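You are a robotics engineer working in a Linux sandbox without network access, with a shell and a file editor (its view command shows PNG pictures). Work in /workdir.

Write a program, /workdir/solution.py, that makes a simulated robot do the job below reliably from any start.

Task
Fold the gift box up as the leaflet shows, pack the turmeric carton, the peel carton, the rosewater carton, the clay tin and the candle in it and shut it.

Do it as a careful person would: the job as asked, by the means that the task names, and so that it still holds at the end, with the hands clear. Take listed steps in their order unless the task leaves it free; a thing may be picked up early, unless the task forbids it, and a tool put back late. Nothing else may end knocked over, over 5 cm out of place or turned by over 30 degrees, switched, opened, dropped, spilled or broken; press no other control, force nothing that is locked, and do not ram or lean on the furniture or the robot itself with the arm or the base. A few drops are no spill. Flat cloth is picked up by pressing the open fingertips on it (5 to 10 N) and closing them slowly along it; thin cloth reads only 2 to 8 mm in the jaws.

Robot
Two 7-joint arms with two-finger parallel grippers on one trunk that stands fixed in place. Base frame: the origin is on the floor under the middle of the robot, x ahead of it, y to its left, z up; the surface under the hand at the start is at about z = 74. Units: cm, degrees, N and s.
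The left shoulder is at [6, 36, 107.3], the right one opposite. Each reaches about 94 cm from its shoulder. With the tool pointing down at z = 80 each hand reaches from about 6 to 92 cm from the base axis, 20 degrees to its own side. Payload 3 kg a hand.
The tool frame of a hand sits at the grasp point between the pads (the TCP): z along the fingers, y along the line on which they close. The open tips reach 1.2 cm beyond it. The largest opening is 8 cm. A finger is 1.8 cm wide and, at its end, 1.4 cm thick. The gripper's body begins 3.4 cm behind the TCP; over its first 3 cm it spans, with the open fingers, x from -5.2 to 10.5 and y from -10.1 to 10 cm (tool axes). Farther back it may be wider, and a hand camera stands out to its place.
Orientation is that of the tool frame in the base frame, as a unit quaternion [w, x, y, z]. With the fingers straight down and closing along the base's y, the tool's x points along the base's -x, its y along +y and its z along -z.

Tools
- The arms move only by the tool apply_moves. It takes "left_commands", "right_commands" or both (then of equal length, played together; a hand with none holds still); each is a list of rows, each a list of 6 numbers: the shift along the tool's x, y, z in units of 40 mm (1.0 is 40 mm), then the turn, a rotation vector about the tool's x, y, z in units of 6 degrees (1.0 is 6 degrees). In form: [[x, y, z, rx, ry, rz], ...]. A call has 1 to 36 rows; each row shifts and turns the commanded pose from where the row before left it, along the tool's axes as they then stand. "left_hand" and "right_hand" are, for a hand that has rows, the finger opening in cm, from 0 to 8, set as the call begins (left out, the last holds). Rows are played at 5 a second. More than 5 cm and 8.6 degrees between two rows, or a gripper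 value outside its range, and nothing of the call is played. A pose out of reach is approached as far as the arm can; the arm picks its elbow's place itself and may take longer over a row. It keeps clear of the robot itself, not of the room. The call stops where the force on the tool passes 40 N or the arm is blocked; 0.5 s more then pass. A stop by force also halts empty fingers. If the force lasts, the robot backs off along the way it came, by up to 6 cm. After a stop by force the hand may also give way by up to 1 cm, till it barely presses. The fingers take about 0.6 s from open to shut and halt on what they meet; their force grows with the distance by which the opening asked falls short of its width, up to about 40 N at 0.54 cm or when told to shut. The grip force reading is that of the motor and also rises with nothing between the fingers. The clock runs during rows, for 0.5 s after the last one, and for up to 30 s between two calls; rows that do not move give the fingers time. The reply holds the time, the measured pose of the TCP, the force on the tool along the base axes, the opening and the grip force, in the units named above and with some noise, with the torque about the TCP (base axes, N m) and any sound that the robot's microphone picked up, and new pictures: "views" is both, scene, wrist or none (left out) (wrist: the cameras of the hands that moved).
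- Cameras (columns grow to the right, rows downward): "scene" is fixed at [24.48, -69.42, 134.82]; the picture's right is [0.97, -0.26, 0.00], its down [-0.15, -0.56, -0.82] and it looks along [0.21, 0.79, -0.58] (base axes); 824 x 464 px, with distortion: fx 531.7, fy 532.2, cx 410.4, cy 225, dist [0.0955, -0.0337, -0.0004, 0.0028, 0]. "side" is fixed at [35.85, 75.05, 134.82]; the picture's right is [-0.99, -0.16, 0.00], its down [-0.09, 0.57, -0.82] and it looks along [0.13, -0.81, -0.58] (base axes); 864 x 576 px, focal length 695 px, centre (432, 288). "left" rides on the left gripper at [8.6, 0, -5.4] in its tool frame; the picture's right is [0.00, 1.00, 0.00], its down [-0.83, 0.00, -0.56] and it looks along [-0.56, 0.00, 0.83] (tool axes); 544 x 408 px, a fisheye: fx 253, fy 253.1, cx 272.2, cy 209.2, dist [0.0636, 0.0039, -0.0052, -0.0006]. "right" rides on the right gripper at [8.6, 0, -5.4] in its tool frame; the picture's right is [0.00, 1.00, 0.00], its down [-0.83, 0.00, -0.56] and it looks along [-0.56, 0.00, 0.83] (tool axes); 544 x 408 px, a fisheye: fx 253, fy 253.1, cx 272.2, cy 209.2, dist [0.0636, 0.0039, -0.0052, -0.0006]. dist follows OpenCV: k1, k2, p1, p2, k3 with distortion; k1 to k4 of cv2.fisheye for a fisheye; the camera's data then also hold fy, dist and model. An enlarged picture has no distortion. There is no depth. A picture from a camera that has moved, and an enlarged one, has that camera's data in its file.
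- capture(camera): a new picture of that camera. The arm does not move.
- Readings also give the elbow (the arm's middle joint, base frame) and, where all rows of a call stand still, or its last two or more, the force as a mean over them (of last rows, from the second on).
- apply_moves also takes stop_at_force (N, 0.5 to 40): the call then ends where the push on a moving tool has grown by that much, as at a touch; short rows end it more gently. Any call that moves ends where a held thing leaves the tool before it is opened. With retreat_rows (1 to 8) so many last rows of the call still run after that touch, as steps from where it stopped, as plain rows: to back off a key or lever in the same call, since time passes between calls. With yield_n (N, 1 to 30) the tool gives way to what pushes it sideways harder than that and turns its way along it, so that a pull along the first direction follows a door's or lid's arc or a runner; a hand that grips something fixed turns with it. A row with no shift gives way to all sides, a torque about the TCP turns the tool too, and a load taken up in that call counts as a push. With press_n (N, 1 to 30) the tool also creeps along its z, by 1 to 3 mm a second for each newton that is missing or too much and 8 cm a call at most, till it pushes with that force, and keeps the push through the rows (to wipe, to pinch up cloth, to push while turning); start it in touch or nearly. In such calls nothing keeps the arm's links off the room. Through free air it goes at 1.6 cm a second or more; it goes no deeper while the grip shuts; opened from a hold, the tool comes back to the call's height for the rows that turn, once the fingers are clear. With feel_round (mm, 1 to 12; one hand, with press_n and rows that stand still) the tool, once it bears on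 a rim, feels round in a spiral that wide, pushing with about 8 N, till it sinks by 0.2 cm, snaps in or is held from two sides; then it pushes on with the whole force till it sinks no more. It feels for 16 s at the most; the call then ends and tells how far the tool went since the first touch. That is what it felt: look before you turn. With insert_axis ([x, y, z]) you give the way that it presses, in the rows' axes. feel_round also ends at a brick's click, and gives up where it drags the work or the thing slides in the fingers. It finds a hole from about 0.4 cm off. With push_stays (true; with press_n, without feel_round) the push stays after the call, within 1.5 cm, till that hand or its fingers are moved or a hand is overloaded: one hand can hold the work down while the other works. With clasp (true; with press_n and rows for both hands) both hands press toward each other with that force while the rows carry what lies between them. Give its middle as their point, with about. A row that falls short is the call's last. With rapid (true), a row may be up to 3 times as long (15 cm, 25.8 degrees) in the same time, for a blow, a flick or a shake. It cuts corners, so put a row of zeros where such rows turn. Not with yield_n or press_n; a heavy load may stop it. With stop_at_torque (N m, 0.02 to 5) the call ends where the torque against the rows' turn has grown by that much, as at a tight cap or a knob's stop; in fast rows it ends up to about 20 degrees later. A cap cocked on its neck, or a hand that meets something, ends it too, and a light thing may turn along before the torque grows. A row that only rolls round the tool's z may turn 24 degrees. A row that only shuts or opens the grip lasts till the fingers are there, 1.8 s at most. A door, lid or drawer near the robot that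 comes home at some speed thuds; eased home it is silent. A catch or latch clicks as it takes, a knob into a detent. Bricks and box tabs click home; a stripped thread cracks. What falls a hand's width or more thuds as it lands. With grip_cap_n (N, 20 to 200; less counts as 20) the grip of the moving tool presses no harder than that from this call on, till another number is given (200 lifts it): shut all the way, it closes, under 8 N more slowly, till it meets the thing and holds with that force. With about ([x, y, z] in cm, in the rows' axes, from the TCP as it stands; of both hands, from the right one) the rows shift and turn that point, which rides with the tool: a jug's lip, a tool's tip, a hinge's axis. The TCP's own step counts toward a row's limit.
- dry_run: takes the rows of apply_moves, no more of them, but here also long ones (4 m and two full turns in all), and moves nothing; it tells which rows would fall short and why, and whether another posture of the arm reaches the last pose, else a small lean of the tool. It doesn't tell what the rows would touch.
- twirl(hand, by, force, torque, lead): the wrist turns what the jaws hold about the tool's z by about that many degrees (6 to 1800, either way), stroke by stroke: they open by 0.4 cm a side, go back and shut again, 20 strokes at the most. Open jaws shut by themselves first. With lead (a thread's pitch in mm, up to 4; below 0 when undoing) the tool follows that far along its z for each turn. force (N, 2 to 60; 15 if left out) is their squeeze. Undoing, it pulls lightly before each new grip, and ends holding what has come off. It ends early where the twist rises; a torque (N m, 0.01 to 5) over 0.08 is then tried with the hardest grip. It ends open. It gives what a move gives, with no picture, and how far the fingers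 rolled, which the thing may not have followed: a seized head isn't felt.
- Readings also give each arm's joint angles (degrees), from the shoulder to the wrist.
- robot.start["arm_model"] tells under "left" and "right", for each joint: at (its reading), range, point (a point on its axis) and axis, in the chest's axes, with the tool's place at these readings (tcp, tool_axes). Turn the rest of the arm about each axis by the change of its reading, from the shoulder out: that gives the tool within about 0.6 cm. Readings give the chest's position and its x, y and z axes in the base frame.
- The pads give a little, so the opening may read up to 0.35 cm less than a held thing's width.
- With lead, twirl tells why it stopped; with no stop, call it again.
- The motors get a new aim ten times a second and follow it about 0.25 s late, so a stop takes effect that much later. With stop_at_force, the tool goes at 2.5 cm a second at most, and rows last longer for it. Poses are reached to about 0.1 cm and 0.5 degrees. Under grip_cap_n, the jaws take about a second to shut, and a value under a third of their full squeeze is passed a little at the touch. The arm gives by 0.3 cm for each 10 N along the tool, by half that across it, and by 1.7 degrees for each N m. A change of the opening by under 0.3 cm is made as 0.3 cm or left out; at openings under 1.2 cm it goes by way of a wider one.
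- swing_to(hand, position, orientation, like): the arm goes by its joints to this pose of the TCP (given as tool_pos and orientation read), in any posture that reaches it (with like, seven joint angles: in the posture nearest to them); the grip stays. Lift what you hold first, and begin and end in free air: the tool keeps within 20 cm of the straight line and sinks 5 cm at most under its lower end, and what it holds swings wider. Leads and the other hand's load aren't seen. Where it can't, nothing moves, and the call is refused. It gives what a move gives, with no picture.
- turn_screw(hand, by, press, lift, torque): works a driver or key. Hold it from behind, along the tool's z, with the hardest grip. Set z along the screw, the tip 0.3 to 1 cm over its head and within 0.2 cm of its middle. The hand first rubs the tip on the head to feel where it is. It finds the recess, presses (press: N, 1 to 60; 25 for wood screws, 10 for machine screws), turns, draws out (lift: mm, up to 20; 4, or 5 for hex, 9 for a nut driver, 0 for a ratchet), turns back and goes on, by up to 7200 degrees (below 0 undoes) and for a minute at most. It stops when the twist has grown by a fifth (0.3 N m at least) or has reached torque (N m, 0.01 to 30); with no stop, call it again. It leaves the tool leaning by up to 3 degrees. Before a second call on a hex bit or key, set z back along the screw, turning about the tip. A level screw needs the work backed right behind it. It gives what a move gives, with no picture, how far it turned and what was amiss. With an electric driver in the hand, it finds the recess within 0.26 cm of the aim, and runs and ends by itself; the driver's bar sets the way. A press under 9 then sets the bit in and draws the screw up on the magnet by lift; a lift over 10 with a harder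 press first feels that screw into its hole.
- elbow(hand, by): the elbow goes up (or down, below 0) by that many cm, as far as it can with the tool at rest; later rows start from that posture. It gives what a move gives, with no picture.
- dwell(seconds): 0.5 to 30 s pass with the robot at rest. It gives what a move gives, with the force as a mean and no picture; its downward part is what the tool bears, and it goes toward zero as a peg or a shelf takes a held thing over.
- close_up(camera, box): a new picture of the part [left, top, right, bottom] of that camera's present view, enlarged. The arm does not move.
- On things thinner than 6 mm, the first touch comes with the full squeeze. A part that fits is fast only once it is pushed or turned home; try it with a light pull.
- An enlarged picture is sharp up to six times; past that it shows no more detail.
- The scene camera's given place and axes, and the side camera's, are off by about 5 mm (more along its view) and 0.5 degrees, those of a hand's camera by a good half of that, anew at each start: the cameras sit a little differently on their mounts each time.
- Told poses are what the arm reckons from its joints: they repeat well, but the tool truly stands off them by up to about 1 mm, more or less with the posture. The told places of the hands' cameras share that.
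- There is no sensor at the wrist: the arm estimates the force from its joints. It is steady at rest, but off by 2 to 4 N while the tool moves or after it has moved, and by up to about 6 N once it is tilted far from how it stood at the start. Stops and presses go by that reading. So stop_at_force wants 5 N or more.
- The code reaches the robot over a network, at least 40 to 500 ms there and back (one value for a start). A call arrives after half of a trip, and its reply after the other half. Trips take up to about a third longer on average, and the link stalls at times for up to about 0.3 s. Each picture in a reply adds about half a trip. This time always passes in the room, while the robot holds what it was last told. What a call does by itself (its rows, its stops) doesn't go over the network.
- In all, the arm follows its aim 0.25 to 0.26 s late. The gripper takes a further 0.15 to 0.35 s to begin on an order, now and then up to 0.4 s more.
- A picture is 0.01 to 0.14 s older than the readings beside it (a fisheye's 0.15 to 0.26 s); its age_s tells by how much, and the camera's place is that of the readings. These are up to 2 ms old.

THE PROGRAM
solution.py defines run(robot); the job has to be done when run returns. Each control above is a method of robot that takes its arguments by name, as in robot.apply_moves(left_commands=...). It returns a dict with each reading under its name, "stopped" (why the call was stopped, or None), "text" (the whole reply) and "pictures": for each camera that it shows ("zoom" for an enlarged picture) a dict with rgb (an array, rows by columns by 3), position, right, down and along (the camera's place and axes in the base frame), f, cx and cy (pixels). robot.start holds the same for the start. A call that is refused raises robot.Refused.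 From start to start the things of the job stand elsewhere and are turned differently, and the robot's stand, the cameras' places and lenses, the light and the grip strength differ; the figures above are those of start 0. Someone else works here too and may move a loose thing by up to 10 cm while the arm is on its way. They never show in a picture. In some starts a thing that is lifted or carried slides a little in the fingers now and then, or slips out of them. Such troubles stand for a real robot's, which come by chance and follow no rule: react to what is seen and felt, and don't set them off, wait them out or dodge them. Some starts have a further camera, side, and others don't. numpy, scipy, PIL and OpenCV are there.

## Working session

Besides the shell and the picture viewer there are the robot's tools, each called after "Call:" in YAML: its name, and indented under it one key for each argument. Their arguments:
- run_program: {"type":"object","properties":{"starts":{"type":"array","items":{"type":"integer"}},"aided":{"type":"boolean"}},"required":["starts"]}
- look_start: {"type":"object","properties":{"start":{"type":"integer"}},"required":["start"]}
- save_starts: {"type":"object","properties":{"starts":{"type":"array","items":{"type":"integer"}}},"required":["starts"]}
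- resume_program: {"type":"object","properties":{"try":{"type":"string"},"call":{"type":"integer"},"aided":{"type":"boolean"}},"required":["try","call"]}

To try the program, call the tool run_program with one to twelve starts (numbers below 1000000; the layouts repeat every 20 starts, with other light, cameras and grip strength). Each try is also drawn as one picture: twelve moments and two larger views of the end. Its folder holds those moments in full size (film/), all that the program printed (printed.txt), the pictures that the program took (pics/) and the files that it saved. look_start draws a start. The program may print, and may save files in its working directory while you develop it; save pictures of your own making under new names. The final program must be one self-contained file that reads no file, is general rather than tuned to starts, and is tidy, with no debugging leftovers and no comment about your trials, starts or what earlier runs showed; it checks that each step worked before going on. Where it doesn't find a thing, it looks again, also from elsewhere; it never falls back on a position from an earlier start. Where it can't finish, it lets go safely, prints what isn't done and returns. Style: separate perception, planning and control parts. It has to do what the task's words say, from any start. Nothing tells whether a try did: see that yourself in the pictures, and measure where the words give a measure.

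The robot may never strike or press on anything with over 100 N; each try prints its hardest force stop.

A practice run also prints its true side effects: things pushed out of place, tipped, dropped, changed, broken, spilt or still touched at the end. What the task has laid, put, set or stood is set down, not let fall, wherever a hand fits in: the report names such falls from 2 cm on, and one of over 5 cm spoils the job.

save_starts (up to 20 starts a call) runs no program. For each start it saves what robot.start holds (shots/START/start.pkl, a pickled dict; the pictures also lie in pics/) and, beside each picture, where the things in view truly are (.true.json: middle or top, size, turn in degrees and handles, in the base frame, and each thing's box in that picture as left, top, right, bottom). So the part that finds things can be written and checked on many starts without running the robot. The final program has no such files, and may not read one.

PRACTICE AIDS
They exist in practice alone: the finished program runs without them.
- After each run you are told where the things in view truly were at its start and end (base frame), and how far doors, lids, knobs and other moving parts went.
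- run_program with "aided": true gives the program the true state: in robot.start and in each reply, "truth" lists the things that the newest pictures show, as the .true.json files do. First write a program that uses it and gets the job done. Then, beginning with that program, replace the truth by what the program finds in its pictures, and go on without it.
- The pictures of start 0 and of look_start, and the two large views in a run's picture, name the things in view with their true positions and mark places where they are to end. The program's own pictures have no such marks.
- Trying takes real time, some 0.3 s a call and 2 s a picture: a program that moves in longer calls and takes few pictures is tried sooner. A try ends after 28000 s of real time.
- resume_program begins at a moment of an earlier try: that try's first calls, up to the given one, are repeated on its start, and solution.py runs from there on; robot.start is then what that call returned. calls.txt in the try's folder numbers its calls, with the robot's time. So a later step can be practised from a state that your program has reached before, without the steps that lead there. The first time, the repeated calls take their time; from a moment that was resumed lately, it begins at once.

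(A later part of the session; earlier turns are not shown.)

```bash
cd /workdir && ./lg 056_start2 208 236;  ./lg 056_start2 303 320; grep -l "click" runs/0[2-4]*/printed.txt | tail -3
```

```text
[208 560s] fold_ear:1223 R t(-3.21 -6.42 2.93) e(-.06 -.07 .07) F(-2 0 1) o0.72 | rs=78 rfe=147
[209 565s] fold_ear:1224 L t(21.93 9.31 .47) e(.08 -.09 .77) F(-4 0 15) o0.0 R t(-3.24 -6.38 2.93) e(-.08 -.03 .07) F(-1 -0 -0) o0.72 |
[210 567s] fold_ear:1225 R t(-7.37 -3.96 3.13) e(-.15 .04 .02) F(0 -0 0) o0.72 | rfe=85
[211 570s] fold_ear:1226 R t(-7.15 -3.95 3.24) e(-.04 .03 .13) F(4 1 1) o0.3 | rfe=88 lid=1
[212 571s] fold_ear:1227 R t(-7.17 -3.65 2.72) e(-.05 .05 .07) F(3 -1 3) o0.3 | rs=84
[213 574s] fold_ear:1228 R t(-7.22 -3.69 7.16) e(-.11 .01 .01) F(-0 -1 -0) o2.5 | rfe=85
[214 578s] look_at_box:984 L t(2.11 15.55 21.78) e(.02 0 -.05) F(0 -1 -1) o7.97 R t(5.93 -15.65 21.80) e(.01 .07 -.03) F(-0 0 2) o8.0 |
[215 579s] straighten:939 R t(5.97 -15.69 21.83) e(.03 .03 0) F(-0 0 1) o8.0 |
   SEE .1s box(40.5 -1.3 -6.9) err(.02 -.02)0.1 misfit 000 ls=86/83 lfe=87/87 lbe=87/86 rs=87/84 rfe=85/85 rbe=87/86
== 4 roll and lock the front wall (after call 217)
[218 586s] roll_front_wall:1255 L t(4.29 8.49 6.95) e(-.02 -.06 .01) F(1 -1 1) o3.98 |
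   STAYED True .0s misfit 009
[220 588s] roll_front_wall:1257 L t(4.28 8.23 2.63) e(-.03 -.05 .09) F(0 -1 1) o3.98 |
[221 592s] roll_front_wall:1258 L t(4.32 8.22 2.62) e(.01 -.06 .07) F(0 -0 0) o1.18 |
[222 594s] roll_front_wall:1259 L t(4.41 8.23 2.62) e(.01 -.06 .07) F(0 -0 0) o0.28 | box(40.4 -1.4 74.2)y-7t0 ls=89 lid=0
[223 596s] roll_front_wall:1266 L t(4.56 8.16 2.91) e(.13 -.08 .65) F(-6 1 16) o0.28 | box(40.6 -1.4 74.9)y-7t6 bw=6
[224 603s] roll_front_wall:1267 R t(-20.64 -3.91 2.20) e(-.04 -.05 -.10) F(-2 0 1) o0.0 | box(40.7 -1.5 74.8)y-7t5
[225 605s] roll_front_wall:1268 R t(-19.06 -3.88 .77) e(.04 -.02 -.03) F(-2 -1 1) o0.0 |
[226 607s] roll_front_wall:1269 L t(4.37 8.24 2.61) e(.28 -.10 .66) F(-1 -1 17) o0.28 R t(-18.47 -3.97 1.84) e(-.16 -.11 .04) F(-4 -3 -0) o0.0 | box(40.7 -1.5 74.2)y-7t0 bw=0 fw=9 wt=6 iw=5
[227 610s] roll_front_wall:1270 R t(-12.95 -3.70 7.87) e(-.08 -.04 -.03) F(-4 -1 -0) o0.0 | box(40.9 -1.5 74.2)y-6t0 fw=53 wt=16 iw=8
[228 614s] roll_front_wall:1271 R t(-11.41 -3.60 8.28) e(-.05 -.02 -.04) F(-2 1 -2) o4.15 | lfe=89 rfe=88 fw=78 wt=13 iw=6
[229 618s] roll_front_wall:1272 R t(-6.94 -3.63 4.75) e(.06 .02 .13) F(-1 -1 8) o4.17 | rs=87 rfe=97 fw=90 wt=78 iw=11
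[230 619s] roll_front_wall:1273 R t(-7.00 -3.64 4.06) e(0 .01 .20) F(1 -1 8) o4.2 | rs=90 rfe=93 wt=93 iw=12
[231 621s] roll_front_wall:1274 R t(-6.54 -3.72 4.18) e(-.03 .04 .17) F(-1 1 6) o2.98 | lfe=90 rfe=90 fw=88 wt=95
[232 624s] release:1288 L t(5.98 8.28 7.17) e(-.26 .10 -.60) F(1 0 -1) o2.77 | ls=90 wt=97 iw=10
[233 628s] clear_hand:1076 L t(.12 28.64 21.21) e(-.10 .17 -.61) F(1 -2 -0) o2.77 |
[234 630s] clear_hand:1076 L t(.25 28.52 21.76) e(.03 .05 -.06) F(1 -1 -1) o2.77 |
[235 632s] roll_front_wall:1277 R t(-6.08 -3.78 2.09) e(.03 -.06 .04) F(1 -0 6) o2.98 | box(40.5 -1.5 74.1)y-6t0 iw=48
[236 634s] roll_front_wall:1278 R t(-6.33 -3.74 1.32) e(-.04 .07 .37) F(0 -2 13) o2.4 | box(40.4 -1.5 74.1)y-7t0 iw=61
[303 827s] raise_back_wall:1340 L t(27.27 2.90 1.59) e(.03 .03 -.02) F(-0 -1 1) o7.97 |
[304 829s] raise_back_wall:1341 R t(-7.14 -.93 2.01) e(-.04 -.03 -.02) F(-0 -2 1) o0.93 | box(35.0 -.9 74.7)y-6t4
[305 831s] raise_back_wall:1342 L t(25.67 2.92 1.65) e(-.02 .02 .04) F(2 -0 -1) o7.97 |
[306 832s] raise_back_wall:1343 L t(25.32 2.89 3.39) e(.01 0 .03) F(4 -1 -2) o8.0 R t(-7.09 -.96 2.03) e(-.06 -.04 .03) F(-4 -1 -0) o0.95 | box(35.1 -.9 74.2)y-6t0 lid=6
[307 838s] raise_back_wall:1347 L t(4.83 3.04 21.64) e(4.73 0 1.65) F(2 0 -0) o7.97 | lid=12 f=2 left hand out of reach, approached as far as the arm can: row 24 (row 24: the arm would meet the other arm; short by 1.7 cm and 6.0 d
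[308 839s] raise_back_wall:1348 L t(4.83 3.06 21.63) e(4.87 -.28 2.55) F(2 0 -1) o7.97 | left hand out of reach, approached as far as the arm can: row 1 (row 1: the arm would meet the other arm; short by .1 cm and 3.0 degrees)
[309 841s] raise_back_wall:1350 L t(5.76 3.02 21.28) e(4.82 -.31 1.99) F(1 1 -1) o5.97 | lid=9
[310 842s] raise_back_wall:1350 L t(6.76 3.01 21.04) e(4.84 -.32 1.54) F(1 0 -1) o4.0 |
[311 844s] raise_back_wall:1350 L t(7.69 3.06 20.69) e(4.79 -.26 .99) F(1 -0 -2) o2.0 |
[312 845s] raise_back_wall:1351 L t(8.54 3.00 20.52) e(4.81 -.31 .64) F(1 1 -2) o0.65 | lid=8 f=-4
[313 848s] raise_back_wall:1352 L t(8.54 3.04 20.48) e(4.82 -.27 .60) F(3 -1 -2) o0.3 | lid=5 f=-15
[314 852s] raise_back_wall:1354 L t(23.78 3.16 6.70) e(-1.10 2.73 -1.07) F(6 -3 2) o1.3 | box(33.7 -.2 74.2)y-1t0 lid=21 f=100 iw=99 stopped in row 19 (left hand): passed its limit at 40 N
   LETGO Failed('a move was stopped (stopped in row 19 (left hand): passed its limit at 40 N
[315 855s] let_go:999 L t(22.41 4.98 11.52) e(-.17 .01 -.14) F(2 -1 -2) o2.8 | box(34.1 -.5 74.2)y-4t0 lid=28 f=54
[316 858s] let_go:999 R t(-7.13 -2.56 6.72) e(-.08 0 -.02) F(-0 -2 1) o2.45 | iw=98
[317 862s] look_at_box:984 L t(8.91 15.04 21.73) e(-.07 -.02 -.09) F(1 -2 -2) o7.97 R t(11.19 -16.47 21.87) e(0 -.10 .04) F(-1 -1 1) o7.95 | bw=8
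   SEE .1s box(34.1 -.5 -3.9) err(-.02 .03)0.1 misfit 000 fw=90/90 wt=70/81 iw=98/98 bw=8/8 lid=28/28 f=57/54 ls=92/89 lfe=87/90 lbe=87/86 lw=100/95 rs=92/89 rfe=85/90 rbe=87/86 rw=100/95
[320 867s] take_front_wall:1301 R t(-7.17 -.97 7.02) e(-.06 .01 .02) F(-0 -0 2) o4.05 |
   STAYED True .0s misfit 054
runs/032_start3/printed.txt
runs/033_start3/printed.txt
runs/034_start3/printed.txt
```

```bash
cd /workdir && ./lg 056_start2 237 250 | cut -c1-200;  ./lg 056_start17 214 232 | sed 's/hardest.*//' | cut -c1-220; grep -h " 0:\| 20:\| 40:\| 65:\| 90:\| 100:\|back:\|in1:\| in:\|click\| up:" runs/03[34]*/printed.txt | sed -E 's/ [LR] t\([^)]*\) e\([^)]*\)[0-9]+ F\([^)]*\) o0.2[0-9]*//' | cut -c1-170 | tail -26
```

```text
[237 637s] roll_front_wall:1279 R t(-6.99 -3.72 1.29) e(-.03 0 .34) F(-1 -4 16) o0.93 | ls=89 rs=89 fw=90 wt=75 iw=105
[238 640s] release:1288 R t(-7.00 -3.77 6.35) e(-.01 -.04 -.44) F(-1 -2 0) o3.42 | wt=78 iw=101
[239 644s] look_at_box:984 L t(2.17 15.93 21.78) e(.01 .01 -.05) F(2 -0 -0) o8.0 R t(5.96 -15.38 21.44) e(-.04 -.04 -.39) F(1 -1 1) o7.97 |
[240 646s] look_at_box:984 R t(6.02 -15.29 21.86) e(.03 .05 .03) F(-0 -1 1) o7.97 |
[241 651s] straighten:939 R t(6.00 -15.38 21.83) e(0 -.05 0) F(1 -2 1) o7.97 |
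   SEE .1s box(40.4 -1.6 -6.9) err(-.03 .02)0.1 misfit 000 fw=90/90 wt=69/78 iw=98/101 ls=92/89 lfe=87/90 lbe=87/86 rs=91/89 rfe=85/90 rbe=87/85
== 5 draw the box nearer (after call 243)
[244 656s] take_front_wall:1301 R t(-7.18 -.98 6.99) e(-.06 0 -.01) F(-1 -2 2) o3.98 |
   STAYED True .0s misfit 016
[246 658s] take_front_wall:1303 R t(-7.15 -.97 1.98) e(-.03 .02 -.02) F(-1 -2 1) o3.98 |
[247 660s] take_front_wall:1304 R t(-7.02 -.98 1.94) e(0 -.01 -.06) F(-0 -2 1) o0.93 | wt=79
[248 663s] move_tray:1322 R t(-7.10 -.96 2.03) e(0 .04 .03) F(2 -1 1) o0.93 | box(35.0 -1.0 74.2)y-6t0
[249 666s] release:1288 R t(-7.04 -2.67 7.24) e(-.03 -.04 -.03) F(1 -0 0) o3.42 | iw=100
[250 670s] look_at_box:984 L t(7.47 15.67 21.79) e(.02 0 -.04) F(2 -2 -2) o8.0 R t(10.78 -15.74 21.71) e(.03 -.10 -.12) F(-1 -0 0) o8.0 |
   SEE .1s box(34.9 -1.0 -5.9) err(.04 .05)0.1 misfit 000 fw=90/90 wt=69/79 iw=98/100 ls=92/89 lfe=87/90 lbe=87/86 rs=92/89 rfe=85/90 rbe=87/85
== 6 fold the wings (after call 252)
[214 536s] roll_front_wall:1259 L t(4.20 8.25 2.62) e(.04 -.09 .07) F(1 -0 0) o0.29 | box(40.8 -1.7 74.2)y-6t0 ls=89 
[215 538s] roll_front_wall:1266 L t(4.39 8.18 2.86) e(.19 -.13 .61) F(-4 2 12) o0.29 | box(41.0 -1.7 74.7)y-6t5 bw=5 
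[216 543s] roll_front_wall:1267 R t(-20.71 -3.92 2.23) e(0 .01 -.07) F(1 -1 1) o0.0 | box(41.0 -1.7 74.7)y-6t4 
[217 545s] roll_front_wall:1268 R t(-19.19 -3.99 .74) e(.02 -.06 -.06) F(2 0 -1) o0.0 | 
[218 546s] roll_front_wall:1269 L t(4.26 8.28 2.58) e(.41 -.12 .63) F(1 1 14) o0.29 R t(-18.74 -3.91 1.74) e(-.22 -.06 -.06) F(-4 -3 -0) o0.0 | box(41.1 -1.8 74.2)y-6t0 bw=0 fw=6 wt=5 iw=4 
[219 550s] roll_front_wall:1270 R t(-13.06 -3.62 7.89) e(-.08 -.01 -.01) F(1 -1 0) o0.0 | box(41.2 -1.8 74.1)y-5t0 fw=1 wt=-1 iw=-0 
[220 553s] roll_front_wall:1271 R t(-11.48 -3.84 8.27) e(-.08 0 -.05) F(0 1 -0) o4.22 | box(41.2 -1.8 74.1)y-6t0 
[221 557s] roll_front_wall:1272 R t(-7.15 -3.82 4.56) e(-.10 0 -.06) F(1 1 1) o4.22 | 
[222 558s] roll_front_wall:1273 R t(-7.13 -3.81 3.82) e(-.08 .01 -.04) F(0 1 -0) o4.22 | 
[223 560s] roll_front_wall:1274 R t(-6.67 -3.83 3.93) e(-.10 -.01 -.08) F(-0 -0 -1) o3.04 | 
[224 563s] release:1288 L t(5.69 8.40 7.20) e(-.33 .04 -.54) F(0 1 -1) o2.78 | ls=86 
[225 567s] clear_hand:1076 L t(-.42 28.79 21.18) e(-.21 .07 -.64) F(-1 -1 -2) o2.78 | 
[226 568s] clear_hand:1076 L t(-.19 28.74 21.88) e(.01 .01 .06) F(-1 -1 -3) o2.78 | 
[227 570s] straighten:939 L t(-.20 28.71 21.82) e(0 -.02 0) F(-1 0 -2) o2.78 | 
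[228 572s] roll_front_wall:1277 R t(-6.65 -3.79 2.04) e(-.08 .02 -.01) F(1 -0 0) o3.04 | 
[229 574s] roll_front_wall:1278 R t(-6.99 -3.81 .94) e(-.07 .01 -.01) F(0 -0 -1) o2.33 | 
[230 577s] roll_front_wall:1279 R t(-7.12 -3.79 .92) e(-.11 -.01 -.03) F(1 -0 -2) o0.29 | box(40.7 -1.9 74.2)y-7t0 rfe=89 
[231 580s] release:1288 R t(-7.06 -3.84 6.36) e(.07 -.03 -.06) F(1 1 -1) o2.78 | rfe=86 
   LETGO Failed('the tabs did not go into their slots')
[232 582s] let_go:999 R t(-7.12 -3.80 11.41) e(-.04 .05 .05) F(1 0 -2) o4.3 | 
[7 314s] up: R t(-12.45 -3.97 7.91) e(-0.05 0.02 0.01)0 F(-1.3 -0.2 1.0) o0.0 | fw=57 iw=8 lbe=87 lfe=87 ls=89 rbe=88 rfe=86 wt=10 | box(0.1 -0.1 0.2) y1 t0 
[8 317s] 0: R t(-10.93 -3.98 8.30) e(-0.05 0.02 -0.02)0 F(-0.2 0.2 0.0) o4.14 | fw=84 iw=5 lbe=87 lfe=89 ls=89 rfe=89 rs=88 wt=7 | box(0.1 -0.1 0.2) y1 t1 
[9 318s] 20: R t(-9.53 -4.04 8.14) e(-0.09 -0.04 0.03)0 F(-1.1 0.6 0.0) o4.13 | fw=90 iw=7 lbe=87 lfe=90 ls=89 rfe=90 rs=88 wt=10 | box(0.1 -0.2 0.2) y1 t0 
[10 320s] 40: R t(-8.32 -4.05 7.49) e(-0.18 -0.05 0.06)0 F(-2.1 -1.7 3.1) o4.12 | fw=91 iw=13 lbe=87 lfe=90 ls=89 rfe=90 rs=88 wt=24 | box(0.1 -0.2 0.2) y1 t0 
[11 322s] 65: R t(-7.05 -4.01 6.17) e(-0.06 -0.01 0.14)0 F(0.5 -4.1 2.7) o4.14 | fw=90 iw=13 lbe=87 lfe=90 ls=89 rfe=90 rs=88 wt=50 | box(0.1 -0.1 0.1) y1 t0 
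[12 323s] 90: R t(-6.55 -4.02 4.75) e(-0.02 -0.02 0.13)0 F(0.1 -0.6 4.6) o4.14 | fw=90 iw=12 lbe=87 lfe=90 ls=89 rfe=90 rs=89 wt=77 | box(0.1 -0.1 0.1) y1 t0 
[13 325s] 100: R t(-6.55 -3.99 4.06) e(-0.03 0.01 0.20)0 F(1.5 0.1 3.2) o4.19 | fw=90 iw=12 lbe=87 lfe=90 ls=89 rfe=90 rs=89 wt=91 | box(0.1 -0.1 0.1) y1 t0 
[14 327s] back: R t(-6.05 -3.97 4.19) e(0.00 0.02 0.18)0 F(0.2 -1.8 8.5) o2.95 | fw=90 iw=10 lbe=87 lfe=91 ls=90 rfe=90 rs=90 wt=94 | box(0.1 -0.1 0.1) y0 t0 
[19 333s] in1: R t(-6.03 -3.99 3.55) e(0.02 0.01 0.19)0 F(1.5 -0.1 8.5) o2.9 | fw=90 iw=24 lbe=87 lfe=90 ls=90 rbe=88 rfe=90 rs=90 wt=98 | box(0.1 -0.2 0.1) y0 t0 
[20 335s] in: R t(-6.09 -3.93 2.22) e(-0.04 0.07 0.17)0 F(2.1 -1.0 7.4) o2.93 | fw=90 iw=46 lbe=87 lfe=90 ls=90 rbe=88 rfe=90 rs=90 wt=98 | box(0.0 -0.2 0.1) y0 t0 
[23 338s] click: R t(-7.08 -3.99 2.14) e(-0.00 0.01 0.09)1 F(1.3 -1.2 4.1) o1.95 | fw=89 iw=68 lbe=87 lfe=90 ls=90 rbe=88 rfe=90 rs=90 wt=92 | box(-0.5 -0.2 0.2) y0 t0 
[2 339s] click: R t(-6.60 -3.98 1.41) e(0.23 0.02 0.46)1 F(5.3 -1.6 17.4) o2.25 | fw=89 iw=64 lbe=87 lfe=90 ls=90 rbe=88 rfe=90 rs=90 wt=96 | box(-0.1 -0.3 0.1) y0 t0 
[3 342s] click: R t(-6.61 -3.98 1.42) e(0.22 0.02 0.47)1 F(3.8 -1.3 17.3) o2.18 | fw=89 iw=68 lbe=87 lfe=90 ls=90 rbe=88 rfe=90 rs=90 wt=92 | box(-0.1 -0.3 0.1) y0 t0 
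[4 344s] click: R t(-6.87 -4.00 1.28) e(-0.02 -0.01 0.33)0 F(-0.7 -2.3 15.1) o0.92 | fw=90 iw=105 lbe=86 lfe=90 ls=90 rbe=88 rfe=90 rs=90 wt=75 | box(0.2 -0.3 0.2) y0 t0 
```

```bash
cd /workdir && ls && wc -l src/*.py dev/*.py && cat src/a_head.py
```

```text
__pycache__
build.sh
dev
dv.sh
lg
log.sh
mk.sh
mont.py
pics
rect0.py
runs
shots
solution.py
src
start0
v
   150 src/a_head.py
   382 src/b_see.py
   333 src/c_plan.py
    78 src/d_arms.py
   497 src/e_job.py
     9 dev/c1.py
    13 dev/c2.py
    30 dev/c3.py
    14 dev/c4.py
    14 dev/c5.py
    22 dev/c6.py
    22 dev/c7.py
     7 dev/c8.py
    16 dev/cmp.py
    29 dev/e1.py
    17 dev/e10.py
     4 dev/e11.py
     7 dev/e12.py
     8 dev/e13.py
     8 dev/e14.py
    14 dev/e15.py
    15 dev/e16.py
     9 dev/e17.py
    28 dev/e18.py
    24 dev/e2.py
     7 dev/e20.py
     7 dev/e21.py
    12 dev/e22.py
     4 dev/e23.py
    16 dev/e24.py
     9 dev/e25.py
     5 dev/e26.py
     5 dev/e27.py
     8 dev/e28.py
     7 dev/e29.py
    18 dev/e3.py
     8 dev/e30.py
     7 dev/e31.py
     9 dev/e32.py
    13 dev/e33.py
     9 dev/e34.py
    10 dev/e35.py
     6 dev/e36.py
    18 dev/e37.py
    10 dev/e38.py
     7 dev/e39.py
    18 dev/e4.py
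    21 dev/e40.py
     4 dev/e5.py
    29 dev/e6.py
    19 dev/e7.py
    24 dev/e8.py
    25 dev/e9.py
    22 dev/handview.py
   105 dev/harness.py
    54 dev/kin.py
    54 dev/kin_in.py
   212 dev/lib.py
    41 dev/mock.py
   105 dev/mock2.py
    25 dev/ortho.py
    26 dev/rp.py
    27 dev/slots.py
   443 dev/steps.py
    28 dev/t1.py
    28 dev/t2.py
    20 dev/t3.py
    25 dev/t4.py
    17 dev/t5.py
  3317 total
"""Fold a die-cut gift box, pack five things into it and shut it.

Lengths are in cm, angles in degrees, forces in N. The box frame has its origin
on the table under the middle of the box's floor, u toward the lid, v to the
left of that and z up. A side s is +1 for the left and -1 for the right.
"""
import contextlib
import math
from collections import namedtuple

import cv2
import numpy as np
from scipy import ndimage
from scipy.optimize import least_squares
from scipy.spatial.transform import Rotation

# ======================================================================= geometry

TABLE_Z = 74.0
HAND = {1: "left", -1: "right"}
U, V, UP = np.eye(3)


class Failed(Exception):
    """A step did not work."""


def sin(deg):
    return math.sin(math.radians(deg))


def cos(deg):
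    return math.cos(math.radians(deg))


def wrap(deg, period=360):
    return (deg + period / 2) % period - period / 2


def unit(vector):
    vector = np.asarray(vector, float)
    return vector / np.linalg.norm(vector)


def turn(axis, deg):
    """Rotation matrix about an axis."""
    return cv2.Rodrigues(unit(axis) * math.radians(deg))[0]


def rotation_vector(R):
    return np.degrees(Rotation.from_matrix(R).as_rotvec())


def axes(z, x):
    """Orientation with this z axis and the x axis nearest to x."""
    z = unit(z)
    x = unit(x - z * (x @ z))
    return np.column_stack([x, np.cross(z, x), z])


def lean(toward, deg):
    """Direction of fingers that point down while the wrist leans toward a side."""
    return -UP * cos(deg) - unit(toward) * sin(deg)


class Frame:
    """A place and heading on the table."""

    def __init__(self, x, y, heading, z=TABLE_Z):
        self.x, self.y, self.heading = x, y, wrap(heading)
        self.origin = np.array([x, y, z], float)
        self.R = turn(UP, heading)

    def world(self, points):
        return self.origin + np.asarray(points, float) @ self.R.T

    def local(self, points):
        return (np.asarray(points, float) - self.origin) @ self.R

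    def offset(self, other):
        """How far and by how many degrees another frame stands off this one."""
        return math.hypot(other.x - self.x, other.y - self.y), abs(wrap(other.heading - self.heading))

    def tool(self, point, fingers, closing, camera, spot=(0, 0, 1.2)):
        """Tool pose that puts a spot of the hand at a point of this frame.

        The fingers point along `fingers` and close along `closing`, the hand's
        camera stands on the side `camera`. The spot is measured from the TCP
        toward the camera, along `closing` and along the fingers.
        """
        z = unit(fingers)
        y = unit(closing - z * (closing @ z))
        x = np.cross(y, z)
        if x @ camera < 0:
            x = -x
        tcp = np.asarray(point, float) - spot[0] * x - spot[1] * y - spot[2] * z
        return self.world(tcp), axes(self.R @ z, self.R @ x)


# The blank. Each panel: name, parent, a point of its crease, the direction in
# which it lies from the crease when flat, and its outline (u, v) when flat.
CARD = 0.3
HALF_U, HALF_V = 7.4, 8.15
SIDE_HEIGHT, EAR_U = 4.82, 7.06
BACK_HEIGHT, LID_LENGTH, FLAP_LENGTH = 4.8, 13.78, 4.0
WING_V, WING_WIDTH = 7.7, 4.05


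def both_sides(half):
    return half + [(u, -v) for u, v in reversed(half)]


def side_panels(s):
    def on_side(outline):
        return [(u, s * v) for u, v in outline]

    name = HAND[s]
    return [
        (f"{name} side", "floor", (0, s * HALF_V), s * V,
         on_side([(-7.06, 8.15), (7.06, 8.15), (7.06, 12.97), (-7.06, 12.97)])),
        (f"{name} front ear", f"{name} side", (-EAR_U, 0), -U,
         on_side([(-7.06, 8.5), (-7.06, 12.77), (-11.0, 12.77), (-13.06, 11.77), (-13.06, 8.5)])),
        (f"{name} back ear", f"{name} side", (EAR_U, 0), U,
         on_side([(7.06, 8.5), (7.06, 12.77), (10.55, 12.77), (12.58, 11.77), (12.58, 8.5)])),
        (f"{name} wing", "lid", (0, s * WING_V), s * V,
         on_side([(12.7, 7.7), (13.2, 8.8), (14.0, 9.7), (15.1, 10.55), (17.2, 11.75), (23.8, 11.75), (25.3, 7.7)])),
    ]


PANELS = [
    ("floor", None, None, None, both_sides([(-7.4, 8.15), (7.4, 8.15)])),
    ("front wall", "floor", (-7.4, 0), -U, both_sides([(-12.26, 8.2), (-7.4, 8.2)])),
    ("wall top", "front wall", (-12.26, 0), -U, both_sides([(-12.85, 7.9), (-12.26, 7.9)])),
    ("inner wall", "wall top", (-12.85, 0), -U,
     both_sides([(-17.45, 2.8), (-17.77, 3.1), (-17.77, 6.0), (-17.45, 6.3), (-17.45, 7.6), (-12.85, 7.9)])),
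    ("back wall", "floor", (7.4, 0), U, both_sides([(7.4, 8.2), (12.2, 8.2)])),
    ("lid", "back wall", (12.2, 0), U, both_sides([(12.2, 7.8), (25.98, 7.8)])),
    ("flap", "lid", (25.98, 0), U, both_sides([(25.98, 7.3), (30.0, 6.1)])),
] + side_panels(1) + side_panels(-1)

# The things to pack, in their order. A slot is the place (u, v) in the box and
# the heading there of the thing's long side; the fingers close across that.
Thing = namedtuple("Thing", "name length width height round hue saturation slot")
THINGS = [
    Thing("turmeric carton", 5.4, 3.6, 1.8, False, (12, 34.5), (0.45, 1), (-2.75, 3.05, 0)),
    Thing("peel carton", 5.0, 3.4, 1.8, False, (72, 140), (0.2, 1), (3.3, 3.05, 0)),
    Thing("rosewater carton", 6.2, 2.4, 1.8, False, (315, 368), (0.14, 0.62), (0.6, -3.0, 90)),
    Thing("clay tin", 4.2, 4.2, 1.7, True, (0, 360), (0, 0.17), (-3.35, -2.9, 0)),
    Thing("candle", 3.7, 3.7, 1.6, True, (250, 305), (0.25, 1), (4.3, -2.9, 0)),
]
```

```bash
cd /workdir && cat src/c_plan.py src/d_arms.py
```

```text
# ======================================================================= planning
# A pose is a pair of TCP position and orientation matrix; a path is a list of poses.

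BASE = Frame(0, 0, 0)
FOLDING_PLACE = Frame(40, -1.5, -6)  # both hands reach all round the flat blank
LID_PLACE = Frame(35, -1, -6)  # the far end of the lid is within reach
CLOSING_PLACE = Frame(45, 2, -18)  # the left hand can brace while the right one shuts
GRIP_HEIGHT = 0.65  # of the fingertips above a thing's foot, so that the palm clears the walls


def shifted(pose, shift):
    return pose[0] + shift, pose[1]


def backed_off(pose, distance):
    return shifted(pose, -distance * pose[1][:, 2])


def turned(pose, about, axis, deg):
    R = turn(axis, deg)
    return about + R @ (pose[0] - about), R @ pose[1]


def between(a, b, step):
    """Evenly spaced points from a (left out) to b."""
    a, b = np.array(a, float), np.array(b, float)
    return list(np.linspace(a, b, max(1, math.ceil(np.linalg.norm(b - a) / step)) + 1)[1:])


def hand_boxes(opening):
    """The hand as boxes (x, y, z from and to) in the tool frame."""
    half = opening / 2
    return np.array([
        [-1.9, 1.9, -10.1, 10.1, -8, -3.4], [-4.2, 4.2, -10.1, 10.1, -15, -8], [-5, 5, -5, 5, -30, -15],
        [-5.2, -1.9, -1.6, 1.6, -8.2, -4.6], [7.6, 11, -1.3, 1.3, -8.4, -5], [2, 8, -0.5, 0.5, -9.8, -6.8],
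        [-0.9, 0.9, half, half + 1.4, -0.6, 1.2], [-0.9, 0.9, -half - 1.4, -half, -0.6, 1.2],
        [-1.1, 1.1, half, half + 2.6, -3.4, -0.6], [-1.1, 1.1, -half - 2.6, -half, -3.4, -0.6]])


def clearance(pose, boxes, points):
    """Least distance between boxes that ride on the tool and points."""
    local = (points - pose[0]) @ pose[1]
    gaps = np.maximum(np.maximum(boxes[:, ::2] - local[:, None], local[:, None] - boxes[:, 1::2]), 0)
    return math.sqrt((gaps**2).sum(2).min(initial=1e4))


def wrist_heading(s, R):
    """Where the hand's camera stands: 0 toward the robot, 90 outward, 180 away from it."""
    x = Rotation.align_vectors([-UP], [R[:, 2]])[0].apply(R[:, 0])
    return wrap(math.degrees(math.atan2(s * x[1], -x[0])) - 90) + 90


def camera_side(s, heading):
    return np.array([-cos(heading), s * sin(heading), 0])


def blend(s, first, last, share):
    """Orientation between two others, turning the way that the wrist can."""
    heading = wrist_heading(s, first) * (1 - share) + wrist_heading(s, last) * share
    fingers = first[:, 2] * (1 - share) + last[:, 2] * share
    return Rotation.align_vectors([unit(fingers)], [-UP])[0].as_matrix() @ axes(-UP, camera_side(s, heading))


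def route(s, start, goal, boxes, obstacles, lowest=9):
    """Path that goes up, across at the least height that clears the obstacles, and down."""
    twist = abs(wrist_heading(s, start[1]) - wrist_heading(s, goal[1]))
    count = max(1, math.ceil(twist / 8), math.ceil(np.linalg.norm(goal[0][:2] - start[0][:2]) / 4))
    shares = np.linspace(0, 1, count + 1)
    orientations = [start[1]] + [blend(s, start[1], goal[1], share) for share in shares[1:-1]] + [goal[1]]
    for height in np.arange(lowest, 30, 2.5):
        ends = [np.array([*pose[0][:2], max(pose[0][2], TABLE_Z + height)]) for pose in (start, goal)]
        across = [(ends[0] + (ends[1] - ends[0]) * share, R) for share, R in zip(shares, orientations)]
        if all(clearance(pose, boxes, obstacles) > 1.0 for pose in across):
            break
    return across + [goal]


def viewpoint(s, x, y, height, heading=90, tilt=0):
    """Pose from which a hand's camera looks down and toward the fingers' side."""
    camera = camera_side(s, heading)
    return BASE.tool((x, y, height), lean(camera, tilt), np.cross(camera, UP), camera, (0, 0, 0))


def box_viewpoint(box, s, u=4):
    x, y, _ = box.world((u, 0, 0))
    return viewpoint(s, x, y + s * 16, 23, tilt=12)


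# ---- moving the blank and the things


def blank_way(box, goal, most=180, gain=1.0):
    """Frames that take the flat blank toward a goal, turning it about its middle by at most so much."""
    middle, twist = np.array([6.0, 0, 0]), wrap(goal.heading - box.heading)
    shift = goal.world(middle) - box.world(middle) - (2 * U if abs(twist) > most else 0)
    twist = np.clip(twist, -most, most)
    shares = np.linspace(0, gain, math.ceil(max(abs(twist) / 6, np.linalg.norm(shift) / 2)) + 2)
    return [Frame(*(box.world(middle) + shift * share - turn(UP, box.heading + twist * share) @ middle)[:2],
                  box.heading + twist * share) for share in shares]


def drag_paths(way, depth=0.45):
    """The shut fingers of both hands press on the blank's two ends and take it along a way."""
    lid_side = 1 if way[len(way) // 2].heading > 0 else -1
    return {s: [BASE.tool(BASE.local(frame.world((20 if s == lid_side else -7, 0, CARD - depth))),
                          lean(s * V, 12), U, s * V) for frame in way] for s in HAND}


def work_area(blank, box):
    """Points of the table that the blank and the hands will need."""
    def patch(frame, us, vs):
        return frame.world([(u, v, 0) for u in np.arange(*us) for v in np.arange(*vs)])

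    swept = [frame.world(blank.flat) for frame in blank_way(box, FOLDING_PLACE)]
    return np.vstack(swept + [patch(FOLDING_PLACE, (-20, 32), (-15, 15.5)), patch(LID_PLACE, (-9, 34), (-13, 13.5)),
                              patch(CLOSING_PLACE, (-9, 6), (-10, 10.5)), patch(CLOSING_PLACE, (6, 28), (-16, 16.5))])


def parking_place(thing, place, bare, work_distance, others):
    """The nearest roomy spot of bare table outside the work area, on the thing's own side."""
    x, y = Eyes.GRID[..., 0], Eyes.GRID[..., 1]
    edge = ndimage.distance_transform_edt(bare | (Eyes.distances(thing_corners(thing, place)) < 2.5))
    neighbour = Eyes.distances(others)
    allowed = (x >= 28) & (x <= 62) & (np.hypot(x - 6, np.abs(y) - 36) > 32) & (y * side_of(place) > -4)
    for room in (1, 0.8, 0.6):
        fit = allowed & (work_distance >= 5.2 * room) & (edge >= 4.5 * room) & (neighbour >= 7.5 * room)
        if fit.any():
            cell = np.argmin(np.where(fit, np.hypot(x - place.x, y - place.y), np.inf))
            return Frame(x.flat[cell], y.flat[cell], 0)
    raise Failed(f"there is no free place for the {thing.name}")


def side_of(place):
    return 1 if place.y > 0 else -1


def grip_poses(s, place, headings, slack=0):
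    """Poses that close the fingers across these headings of a frame, with the wrist in its range."""
    poses = [place.tool((0, 0, GRIP_HEIGHT), -UP, turn(UP, heading) @ V, way * turn(UP, heading) @ U)
             for heading in headings for way in (1, -1)]
    return [pose for pose in poses if -45 - slack <= wrist_heading(s, pose[1]) <= 215 + slack]


def best_grip(s, thing, place, obstacles, lengthwise=False):
    """The roomiest way to take a thing: its pose, the width gripped and the room that the hand has."""
    choices = [(pose, thing.width) for pose in grip_poses(s, place, headings=range(0, 180, 15) if thing.round else [0])]
    if lengthwise and not thing.round:
        choices += [(pose, thing.length) for pose in grip_poses(s, place, headings=[90])]
    rated = [(pose, width, clearance(pose, hand_boxes(width + 1.4), obstacles)) for pose, width in choices]
    return max(rated, key=lambda entry: min(entry[2], 1.5) - abs(wrist_heading(s, entry[0][1]) - 45) / 300
               - 0.2 * (entry[1] - thing.width))


def slot_of(box, thing):
    u, v, heading = thing.slot
    return Frame(*box.world((u, v, 0))[:2], box.heading + heading, TABLE_Z + CARD)


# ---- folding


def finger_press(box, s, u, v, depth):
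    """One finger of the open hand, leaning outward, presses on the flat card."""
    return box.tool((u, v, CARD - depth), lean(s * V, 15) - U * sin(5.5), -U, s * V, (0.9, -5.35, 1.2))


def fist_press(box, s, u, v, depth):
    """The shut fingers press on the flat card."""
    return box.tool((u, v, CARD - depth), lean(s * V, 10), U, s * V)


class Flap:
    """A side or a wing: a panel that lies flat, with its crease along u, and is folded inward."""

    OPENING = 6.5

    def __init__(self, box, s, u, v, width):
        self.box, self.out, self.width = box, s * V, width
        self.crease = np.array([u, s * v, 0.0])

    def pad(self, reach, z, angle=0):
        """The pad of the outer finger at a distance from the crease."""
        tilt = math.degrees(0.33 / self.OPENING) + 8 * max(0, angle - 28) / 26
        return self.box.tool(self.crease + self.out * reach + UP * z, lean(self.out, tilt), self.out, -U,
                             (0, self.OPENING / 2, 1.2))

    def approach(self):
        """Down to the table beside the free edge, and in against that edge."""
        beside = self.width + 0.5
        return ([self.pad(beside, z) for z in (0.7, 0.3, 0.1, -0.05)]
                + [self.pad(*spot) for spot in between((beside, -0.05), (self.width - 0.3, -0.05), 0.13)])

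    def stroke(self, top):
        """The pad drags the edge up by friction."""
        return [self.pad((self.width - np.interp(a, [0, 6, 25, 55], [0.3, 0.7, 0.7, 0.4])) * cos(a),
                         (self.width - 0.25) * sin(a), a) for a in np.arange(2, top + 0.1, 2)]

    def release(self, top):
        """Level off the edge, so that it isn't dragged down again."""
        z, beside = (self.width - 0.25) * sin(top), self.width + 0.6
        spots = between(((self.width - 0.7) * cos(top), z), (beside, z), 0.5) + [(beside, z)] * 2
        return [self.pad(*spot) for spot in spots]

    def knuckle(self, reach, z):
        """The inner face of the shut fingers at a distance from the crease."""
        return self.box.tool(self.crease + self.out * reach + UP * z, lean(self.out, 10), U, self.out, (-0.9, 0, 1.2))

    def pushed_to(self, angle):
        radius = self.width - 1.15
        return self.knuckle(radius * cos(angle) + 0.15 * sin(angle),
                            0.15 + radius * sin(angle) - 0.15 * cos(angle) + 0.3 * np.clip((angle - 150) / 30, 0, 1))

    def scoop(self):
        """Under the lifted edge and up to the upright."""
        return [self.knuckle(self.width * cos(a) + 0.15 * sin(a) - 0.25, max(0.6, self.width * sin(a) - 0.9))
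                for a in np.arange(20, 75, 7)]


def ear_pose(box, s, end, angle, wall=84, height=2.5):
    """The fingers astride an ear (end -1: front, +1: back) of a side that stands at the angle wall."""
    rise, inward = s * V * cos(wall) + UP * sin(wall), -s * V * sin(wall) + UP * cos(wall)
    along, across = end * U * cos(angle) + inward * sin(angle), inward * cos(angle) - end * U * sin(angle)
    point = np.array([end * EAR_U, s * HALF_V, CARD / 2]) + rise * height + along * (4.5 if end < 0 else 4.1)
    return box.tool(point, -rise, across, -along)


def side_grip(box, s, angle, height):
    """The fingers astride a side, near its back end."""
    rise, inward = s * V * cos(angle) + UP * sin(angle), -s * V * sin(angle) + UP * cos(angle)
    return box.tool(np.array([4.3, s * HALF_V, CARD / 2]) + rise * height, -rise * cos(20) - U * sin(20), inward, U)


def front_grip(box, s, height):
    """The fingers astride the finished front wall."""
    return box.tool((-7.1, s * 1.0, height), lean(s * V, 18), U, s * V)


class FrontWall:
    """Poses for rolling the front wall over the ears; x and z count from its crease."""

    OPENING = 4.2

    def __init__(self, box, s):
        self.box, self.s = box, s

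    def pose(self, x, z, tilt, along):
        return self.box.tool((x - HALF_U, self.s * 4.0, CARD / 2 + z), lean(-U, tilt), U, self.s * V, (0, along, 1.2))

    def push(self, x, z, opening=0.0):
        """The back of the leading finger at a point."""
        return self.pose(x, z, 15, opening / 2 + 1.35)

    def roll(self, angle):
        """The leading finger bends the inner wall over from the upright."""
        rise = 4.86 + 4.2 * cos(angle) + 0.15 * sin(angle) + 0.35 * np.clip((angle - 70) / 20, 0, 1)
        return self.push(4.2 * sin(angle) - 0.15 * cos(angle), rise, self.OPENING)

    def clamp(self, z, opening, tilt=0):
        """The pad of the trailing finger on the wall's outside."""
        return self.pose(-0.15, z, tilt, -opening / 2)


class Lid:
    """Poses on the chain of back wall, lid and flap, whose creases stand at back, lid and flap degrees."""

    def __init__(self, box, s, v):
        self.box, self.s, self.v = box, s, s * v

    @staticmethod
    def along(angle):
        return np.array([cos(angle), sin(angle)])

    @staticmethod
    def outward(angle):
        return np.array([sin(angle), -cos(angle)])

    def creases(self, back, lid):
        """Where the lid's and the flap's creases lie, as (u, z)."""
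        first = np.array([HALF_U, CARD / 2]) + BACK_HEIGHT * self.along(back)
        return first, first + LID_LENGTH * self.along(back + lid)

    def rear_pad(self, point, tilt):
        """The tip of the open hand's far pad at (u, z), the wrist leaning toward the lid's side."""
        return self.box.tool((point[0], self.v, point[1]), lean(U, tilt), U, self.s * V, (0, 4, 1.2))

    def behind(self, edge, tilt, depth):
        """The far pad reaches this deep past an edge."""
        return self.rear_pad(edge - depth * np.array([sin(tilt), cos(tilt)]), tilt)

    def lift_by_flap(self, back, lid):
        angle = back + lid
        tilt = np.interp(angle, [10, 58, 85, 102], [16, 32, 25, 0])
        crease = self.creases(back, lid)[1] + 0.15 * self.outward(angle)
        if angle < 90 - tilt:
            return self.behind(crease + 3.92 * self.along(angle), tilt, np.interp(angle, [5, 58], [1.9, 1.1]))
        return self.rear_pad(crease + np.interp(angle, [58, 100], [2.8, 1.5]) * self.along(angle), tilt)

    def flap_grip(self, back, lid, flap, opening=0.0):
        """The fingers astride the flap; while they are open, the far pad bears on it."""
        angle = back + lid + flap
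        point = self.creases(back, lid)[1] + 1.5 * self.along(angle) - max(0, opening / 2 - 0.15) * self.outward(angle)
        down = lean(U, 90 - angle)
        return self.box.tool((point[0], self.v, point[1]), down * cos(15) - self.s * V * sin(15),
                             np.cross(down, V), self.s * V)

    def on_lid(self, back, lid, radius, tilt):
        angle = back + lid
        return self.rear_pad(self.creases(back, lid)[0] + radius * self.along(angle) + 0.15 * self.outward(angle), tilt)

    def swing(self, back, lid):
        """The far pad pushes the lid over from behind."""
        angle = back + lid
        tilt = np.interp(angle, [95, 125, 150], [22, 10, 0])
        if angle < 90 - tilt:
            return self.behind(self.creases(back, lid)[1] + 0.15 * self.outward(angle), tilt, 1.3)
        return self.on_lid(back, lid, np.interp(angle, [68, 100, 125], [12.48, 11.5, 9.5]), tilt)

    def tuck(self, back, angle, flap):
        """The far pad holds the lid at an angle to the table while the near one bends the flap in."""
        first, second = self.creases(back, angle - back)
        near = second + 2.3 * self.along(angle + flap) + 0.15 * self.outward(angle + flap)
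        face = first + 0.15 * self.outward(angle)
        depth = (near - face) @ self.outward(angle)
        far = face + ((near - face) @ self.along(angle) - math.sqrt(64 - depth**2)) * self.along(angle)
        return self.rear_pad(far, math.degrees(math.asin((near[1] - far[1]) / 8)))


def brace_pose(box, s, depth):
    """One finger, leaning well outward, presses on the top edge of a side."""
    return box.tool((-4.5, s * 8.3, 5.0 - depth), lean(s * V, 28) + U * sin(12), U * cos(5) - s * V * sin(5), s * V,
                    (-0.5, 4, 1.2))


# ======================================================================== control


class Arms:
    """Plays paths on the two arms and keeps their readings."""

    def __init__(self, robot):
        self.robot, self.reading = robot, robot.start
        self.aim = {s: self.pose(s) for s in HAND}

    def pose(self, s):
        w, x, y, z = self.reading[HAND[s] + "_orientation"]
        return np.array(self.reading[HAND[s] + "_tool_pos"], float), Rotation.from_quat([x, y, z, w]).as_matrix()

    def opening(self, s):
        return self.reading[HAND[s] + "_opening"]

    def give(self, s):
        """How far the tool has given way from its aim."""
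        return self.pose(s)[0] - self.aim[s][0]

    def divide(self, paths, step, twist):
        """Cut the hands' paths into equally many rows that are no longer than step and twist."""
        rows = {s: [self.aim[s]] for s in paths}
        for k in range(max(map(len, paths.values()))):
            legs = {}
            for s, path in paths.items():
                (start, first), (end, last) = rows[s][-1], path[min(k, len(path) - 1)]
                legs[s] = start, end - start, first, rotation_vector(first.T @ last)
            count = max(math.ceil(max(np.linalg.norm(shift) / step, np.linalg.norm(spin) / twist, 1) - 1e-6)
                        for _, shift, _, spin in legs.values())
            for s, (start, shift, first, spin) in legs.items():
                rows[s] += [(start + shift * share, first @ cv2.Rodrigues(np.radians(spin * share))[0])
                            for share in np.arange(1, count + 1) / count]
        return {s: poses[1:] for s, poses in rows.items()}

    def move_both(self, paths, openings=(), step=3.0, twist=7.0, rest=0, feeling=False, **options):
        """Play paths together. A stop is a failure, unless feeling for it; then it is returned."""
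        poses = {s: rows + [rows[-1]] * rest for s, rows in self.divide(paths, step, twist).items()}
        fingers = {HAND[s] + "_hand": float(np.clip(opening, 0, 8)) for s, opening in dict(openings).items()}
        for first in range(0, max(map(len, poses.values())), 36):
            commands = {}
            for s in poses:
                part = [self.aim[s]] + poses[s][first:first + 36]
                commands[HAND[s] + "_commands"] = [
                    [*((b[0] - a[0]) @ a[1] / 4).tolist(), *(rotation_vector(a[1].T @ b[1]) / 6).tolist()]
                    for a, b in zip(part, part[1:])]
                self.aim[s] = part[-1]
            self.reading = self.robot.apply_moves(**commands, **fingers, **options)
            fingers = {}
            if self.reading["stopped"]:
                self.aim = {s: self.pose(s) for s in HAND}
                if not feeling:
                    raise Failed(f"a move was stopped ({self.reading['stopped']})")
                return self.reading["stopped"]
        return None

    def move(self, s, path, opening=None, **options):
        return self.move_both({s: path}, {} if opening is None else {s: opening}, **options)

    def grip(self, s, force=200):
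        """Shut the fingers where they are; returns the width of what they hold."""
        self.move(s, [self.aim[s]], 0, rest=6, grip_cap_n=force)
        return self.opening(s)

    def straighten(self, s):
        """Bring the elbow back over the forearm if it has wandered aside; the hand must be in free air."""
        if abs(self.reading[HAND[s] + "_joint angles"][2]) > 20:
            position, R = self.aim[s]
            x, y, z, w = Rotation.from_matrix(R).as_quat()
            with contextlib.suppress(self.robot.Refused):
                self.reading = self.robot.swing_to(hand=HAND[s], position=position.tolist(), orientation=[w, x, y, z],
                                                   like=[22, -10, 0, 147, 0, 45, 20 - wrist_heading(s, R)])

    def wait(self, seconds):
        self.reading = self.robot.dwell(seconds=seconds)
```

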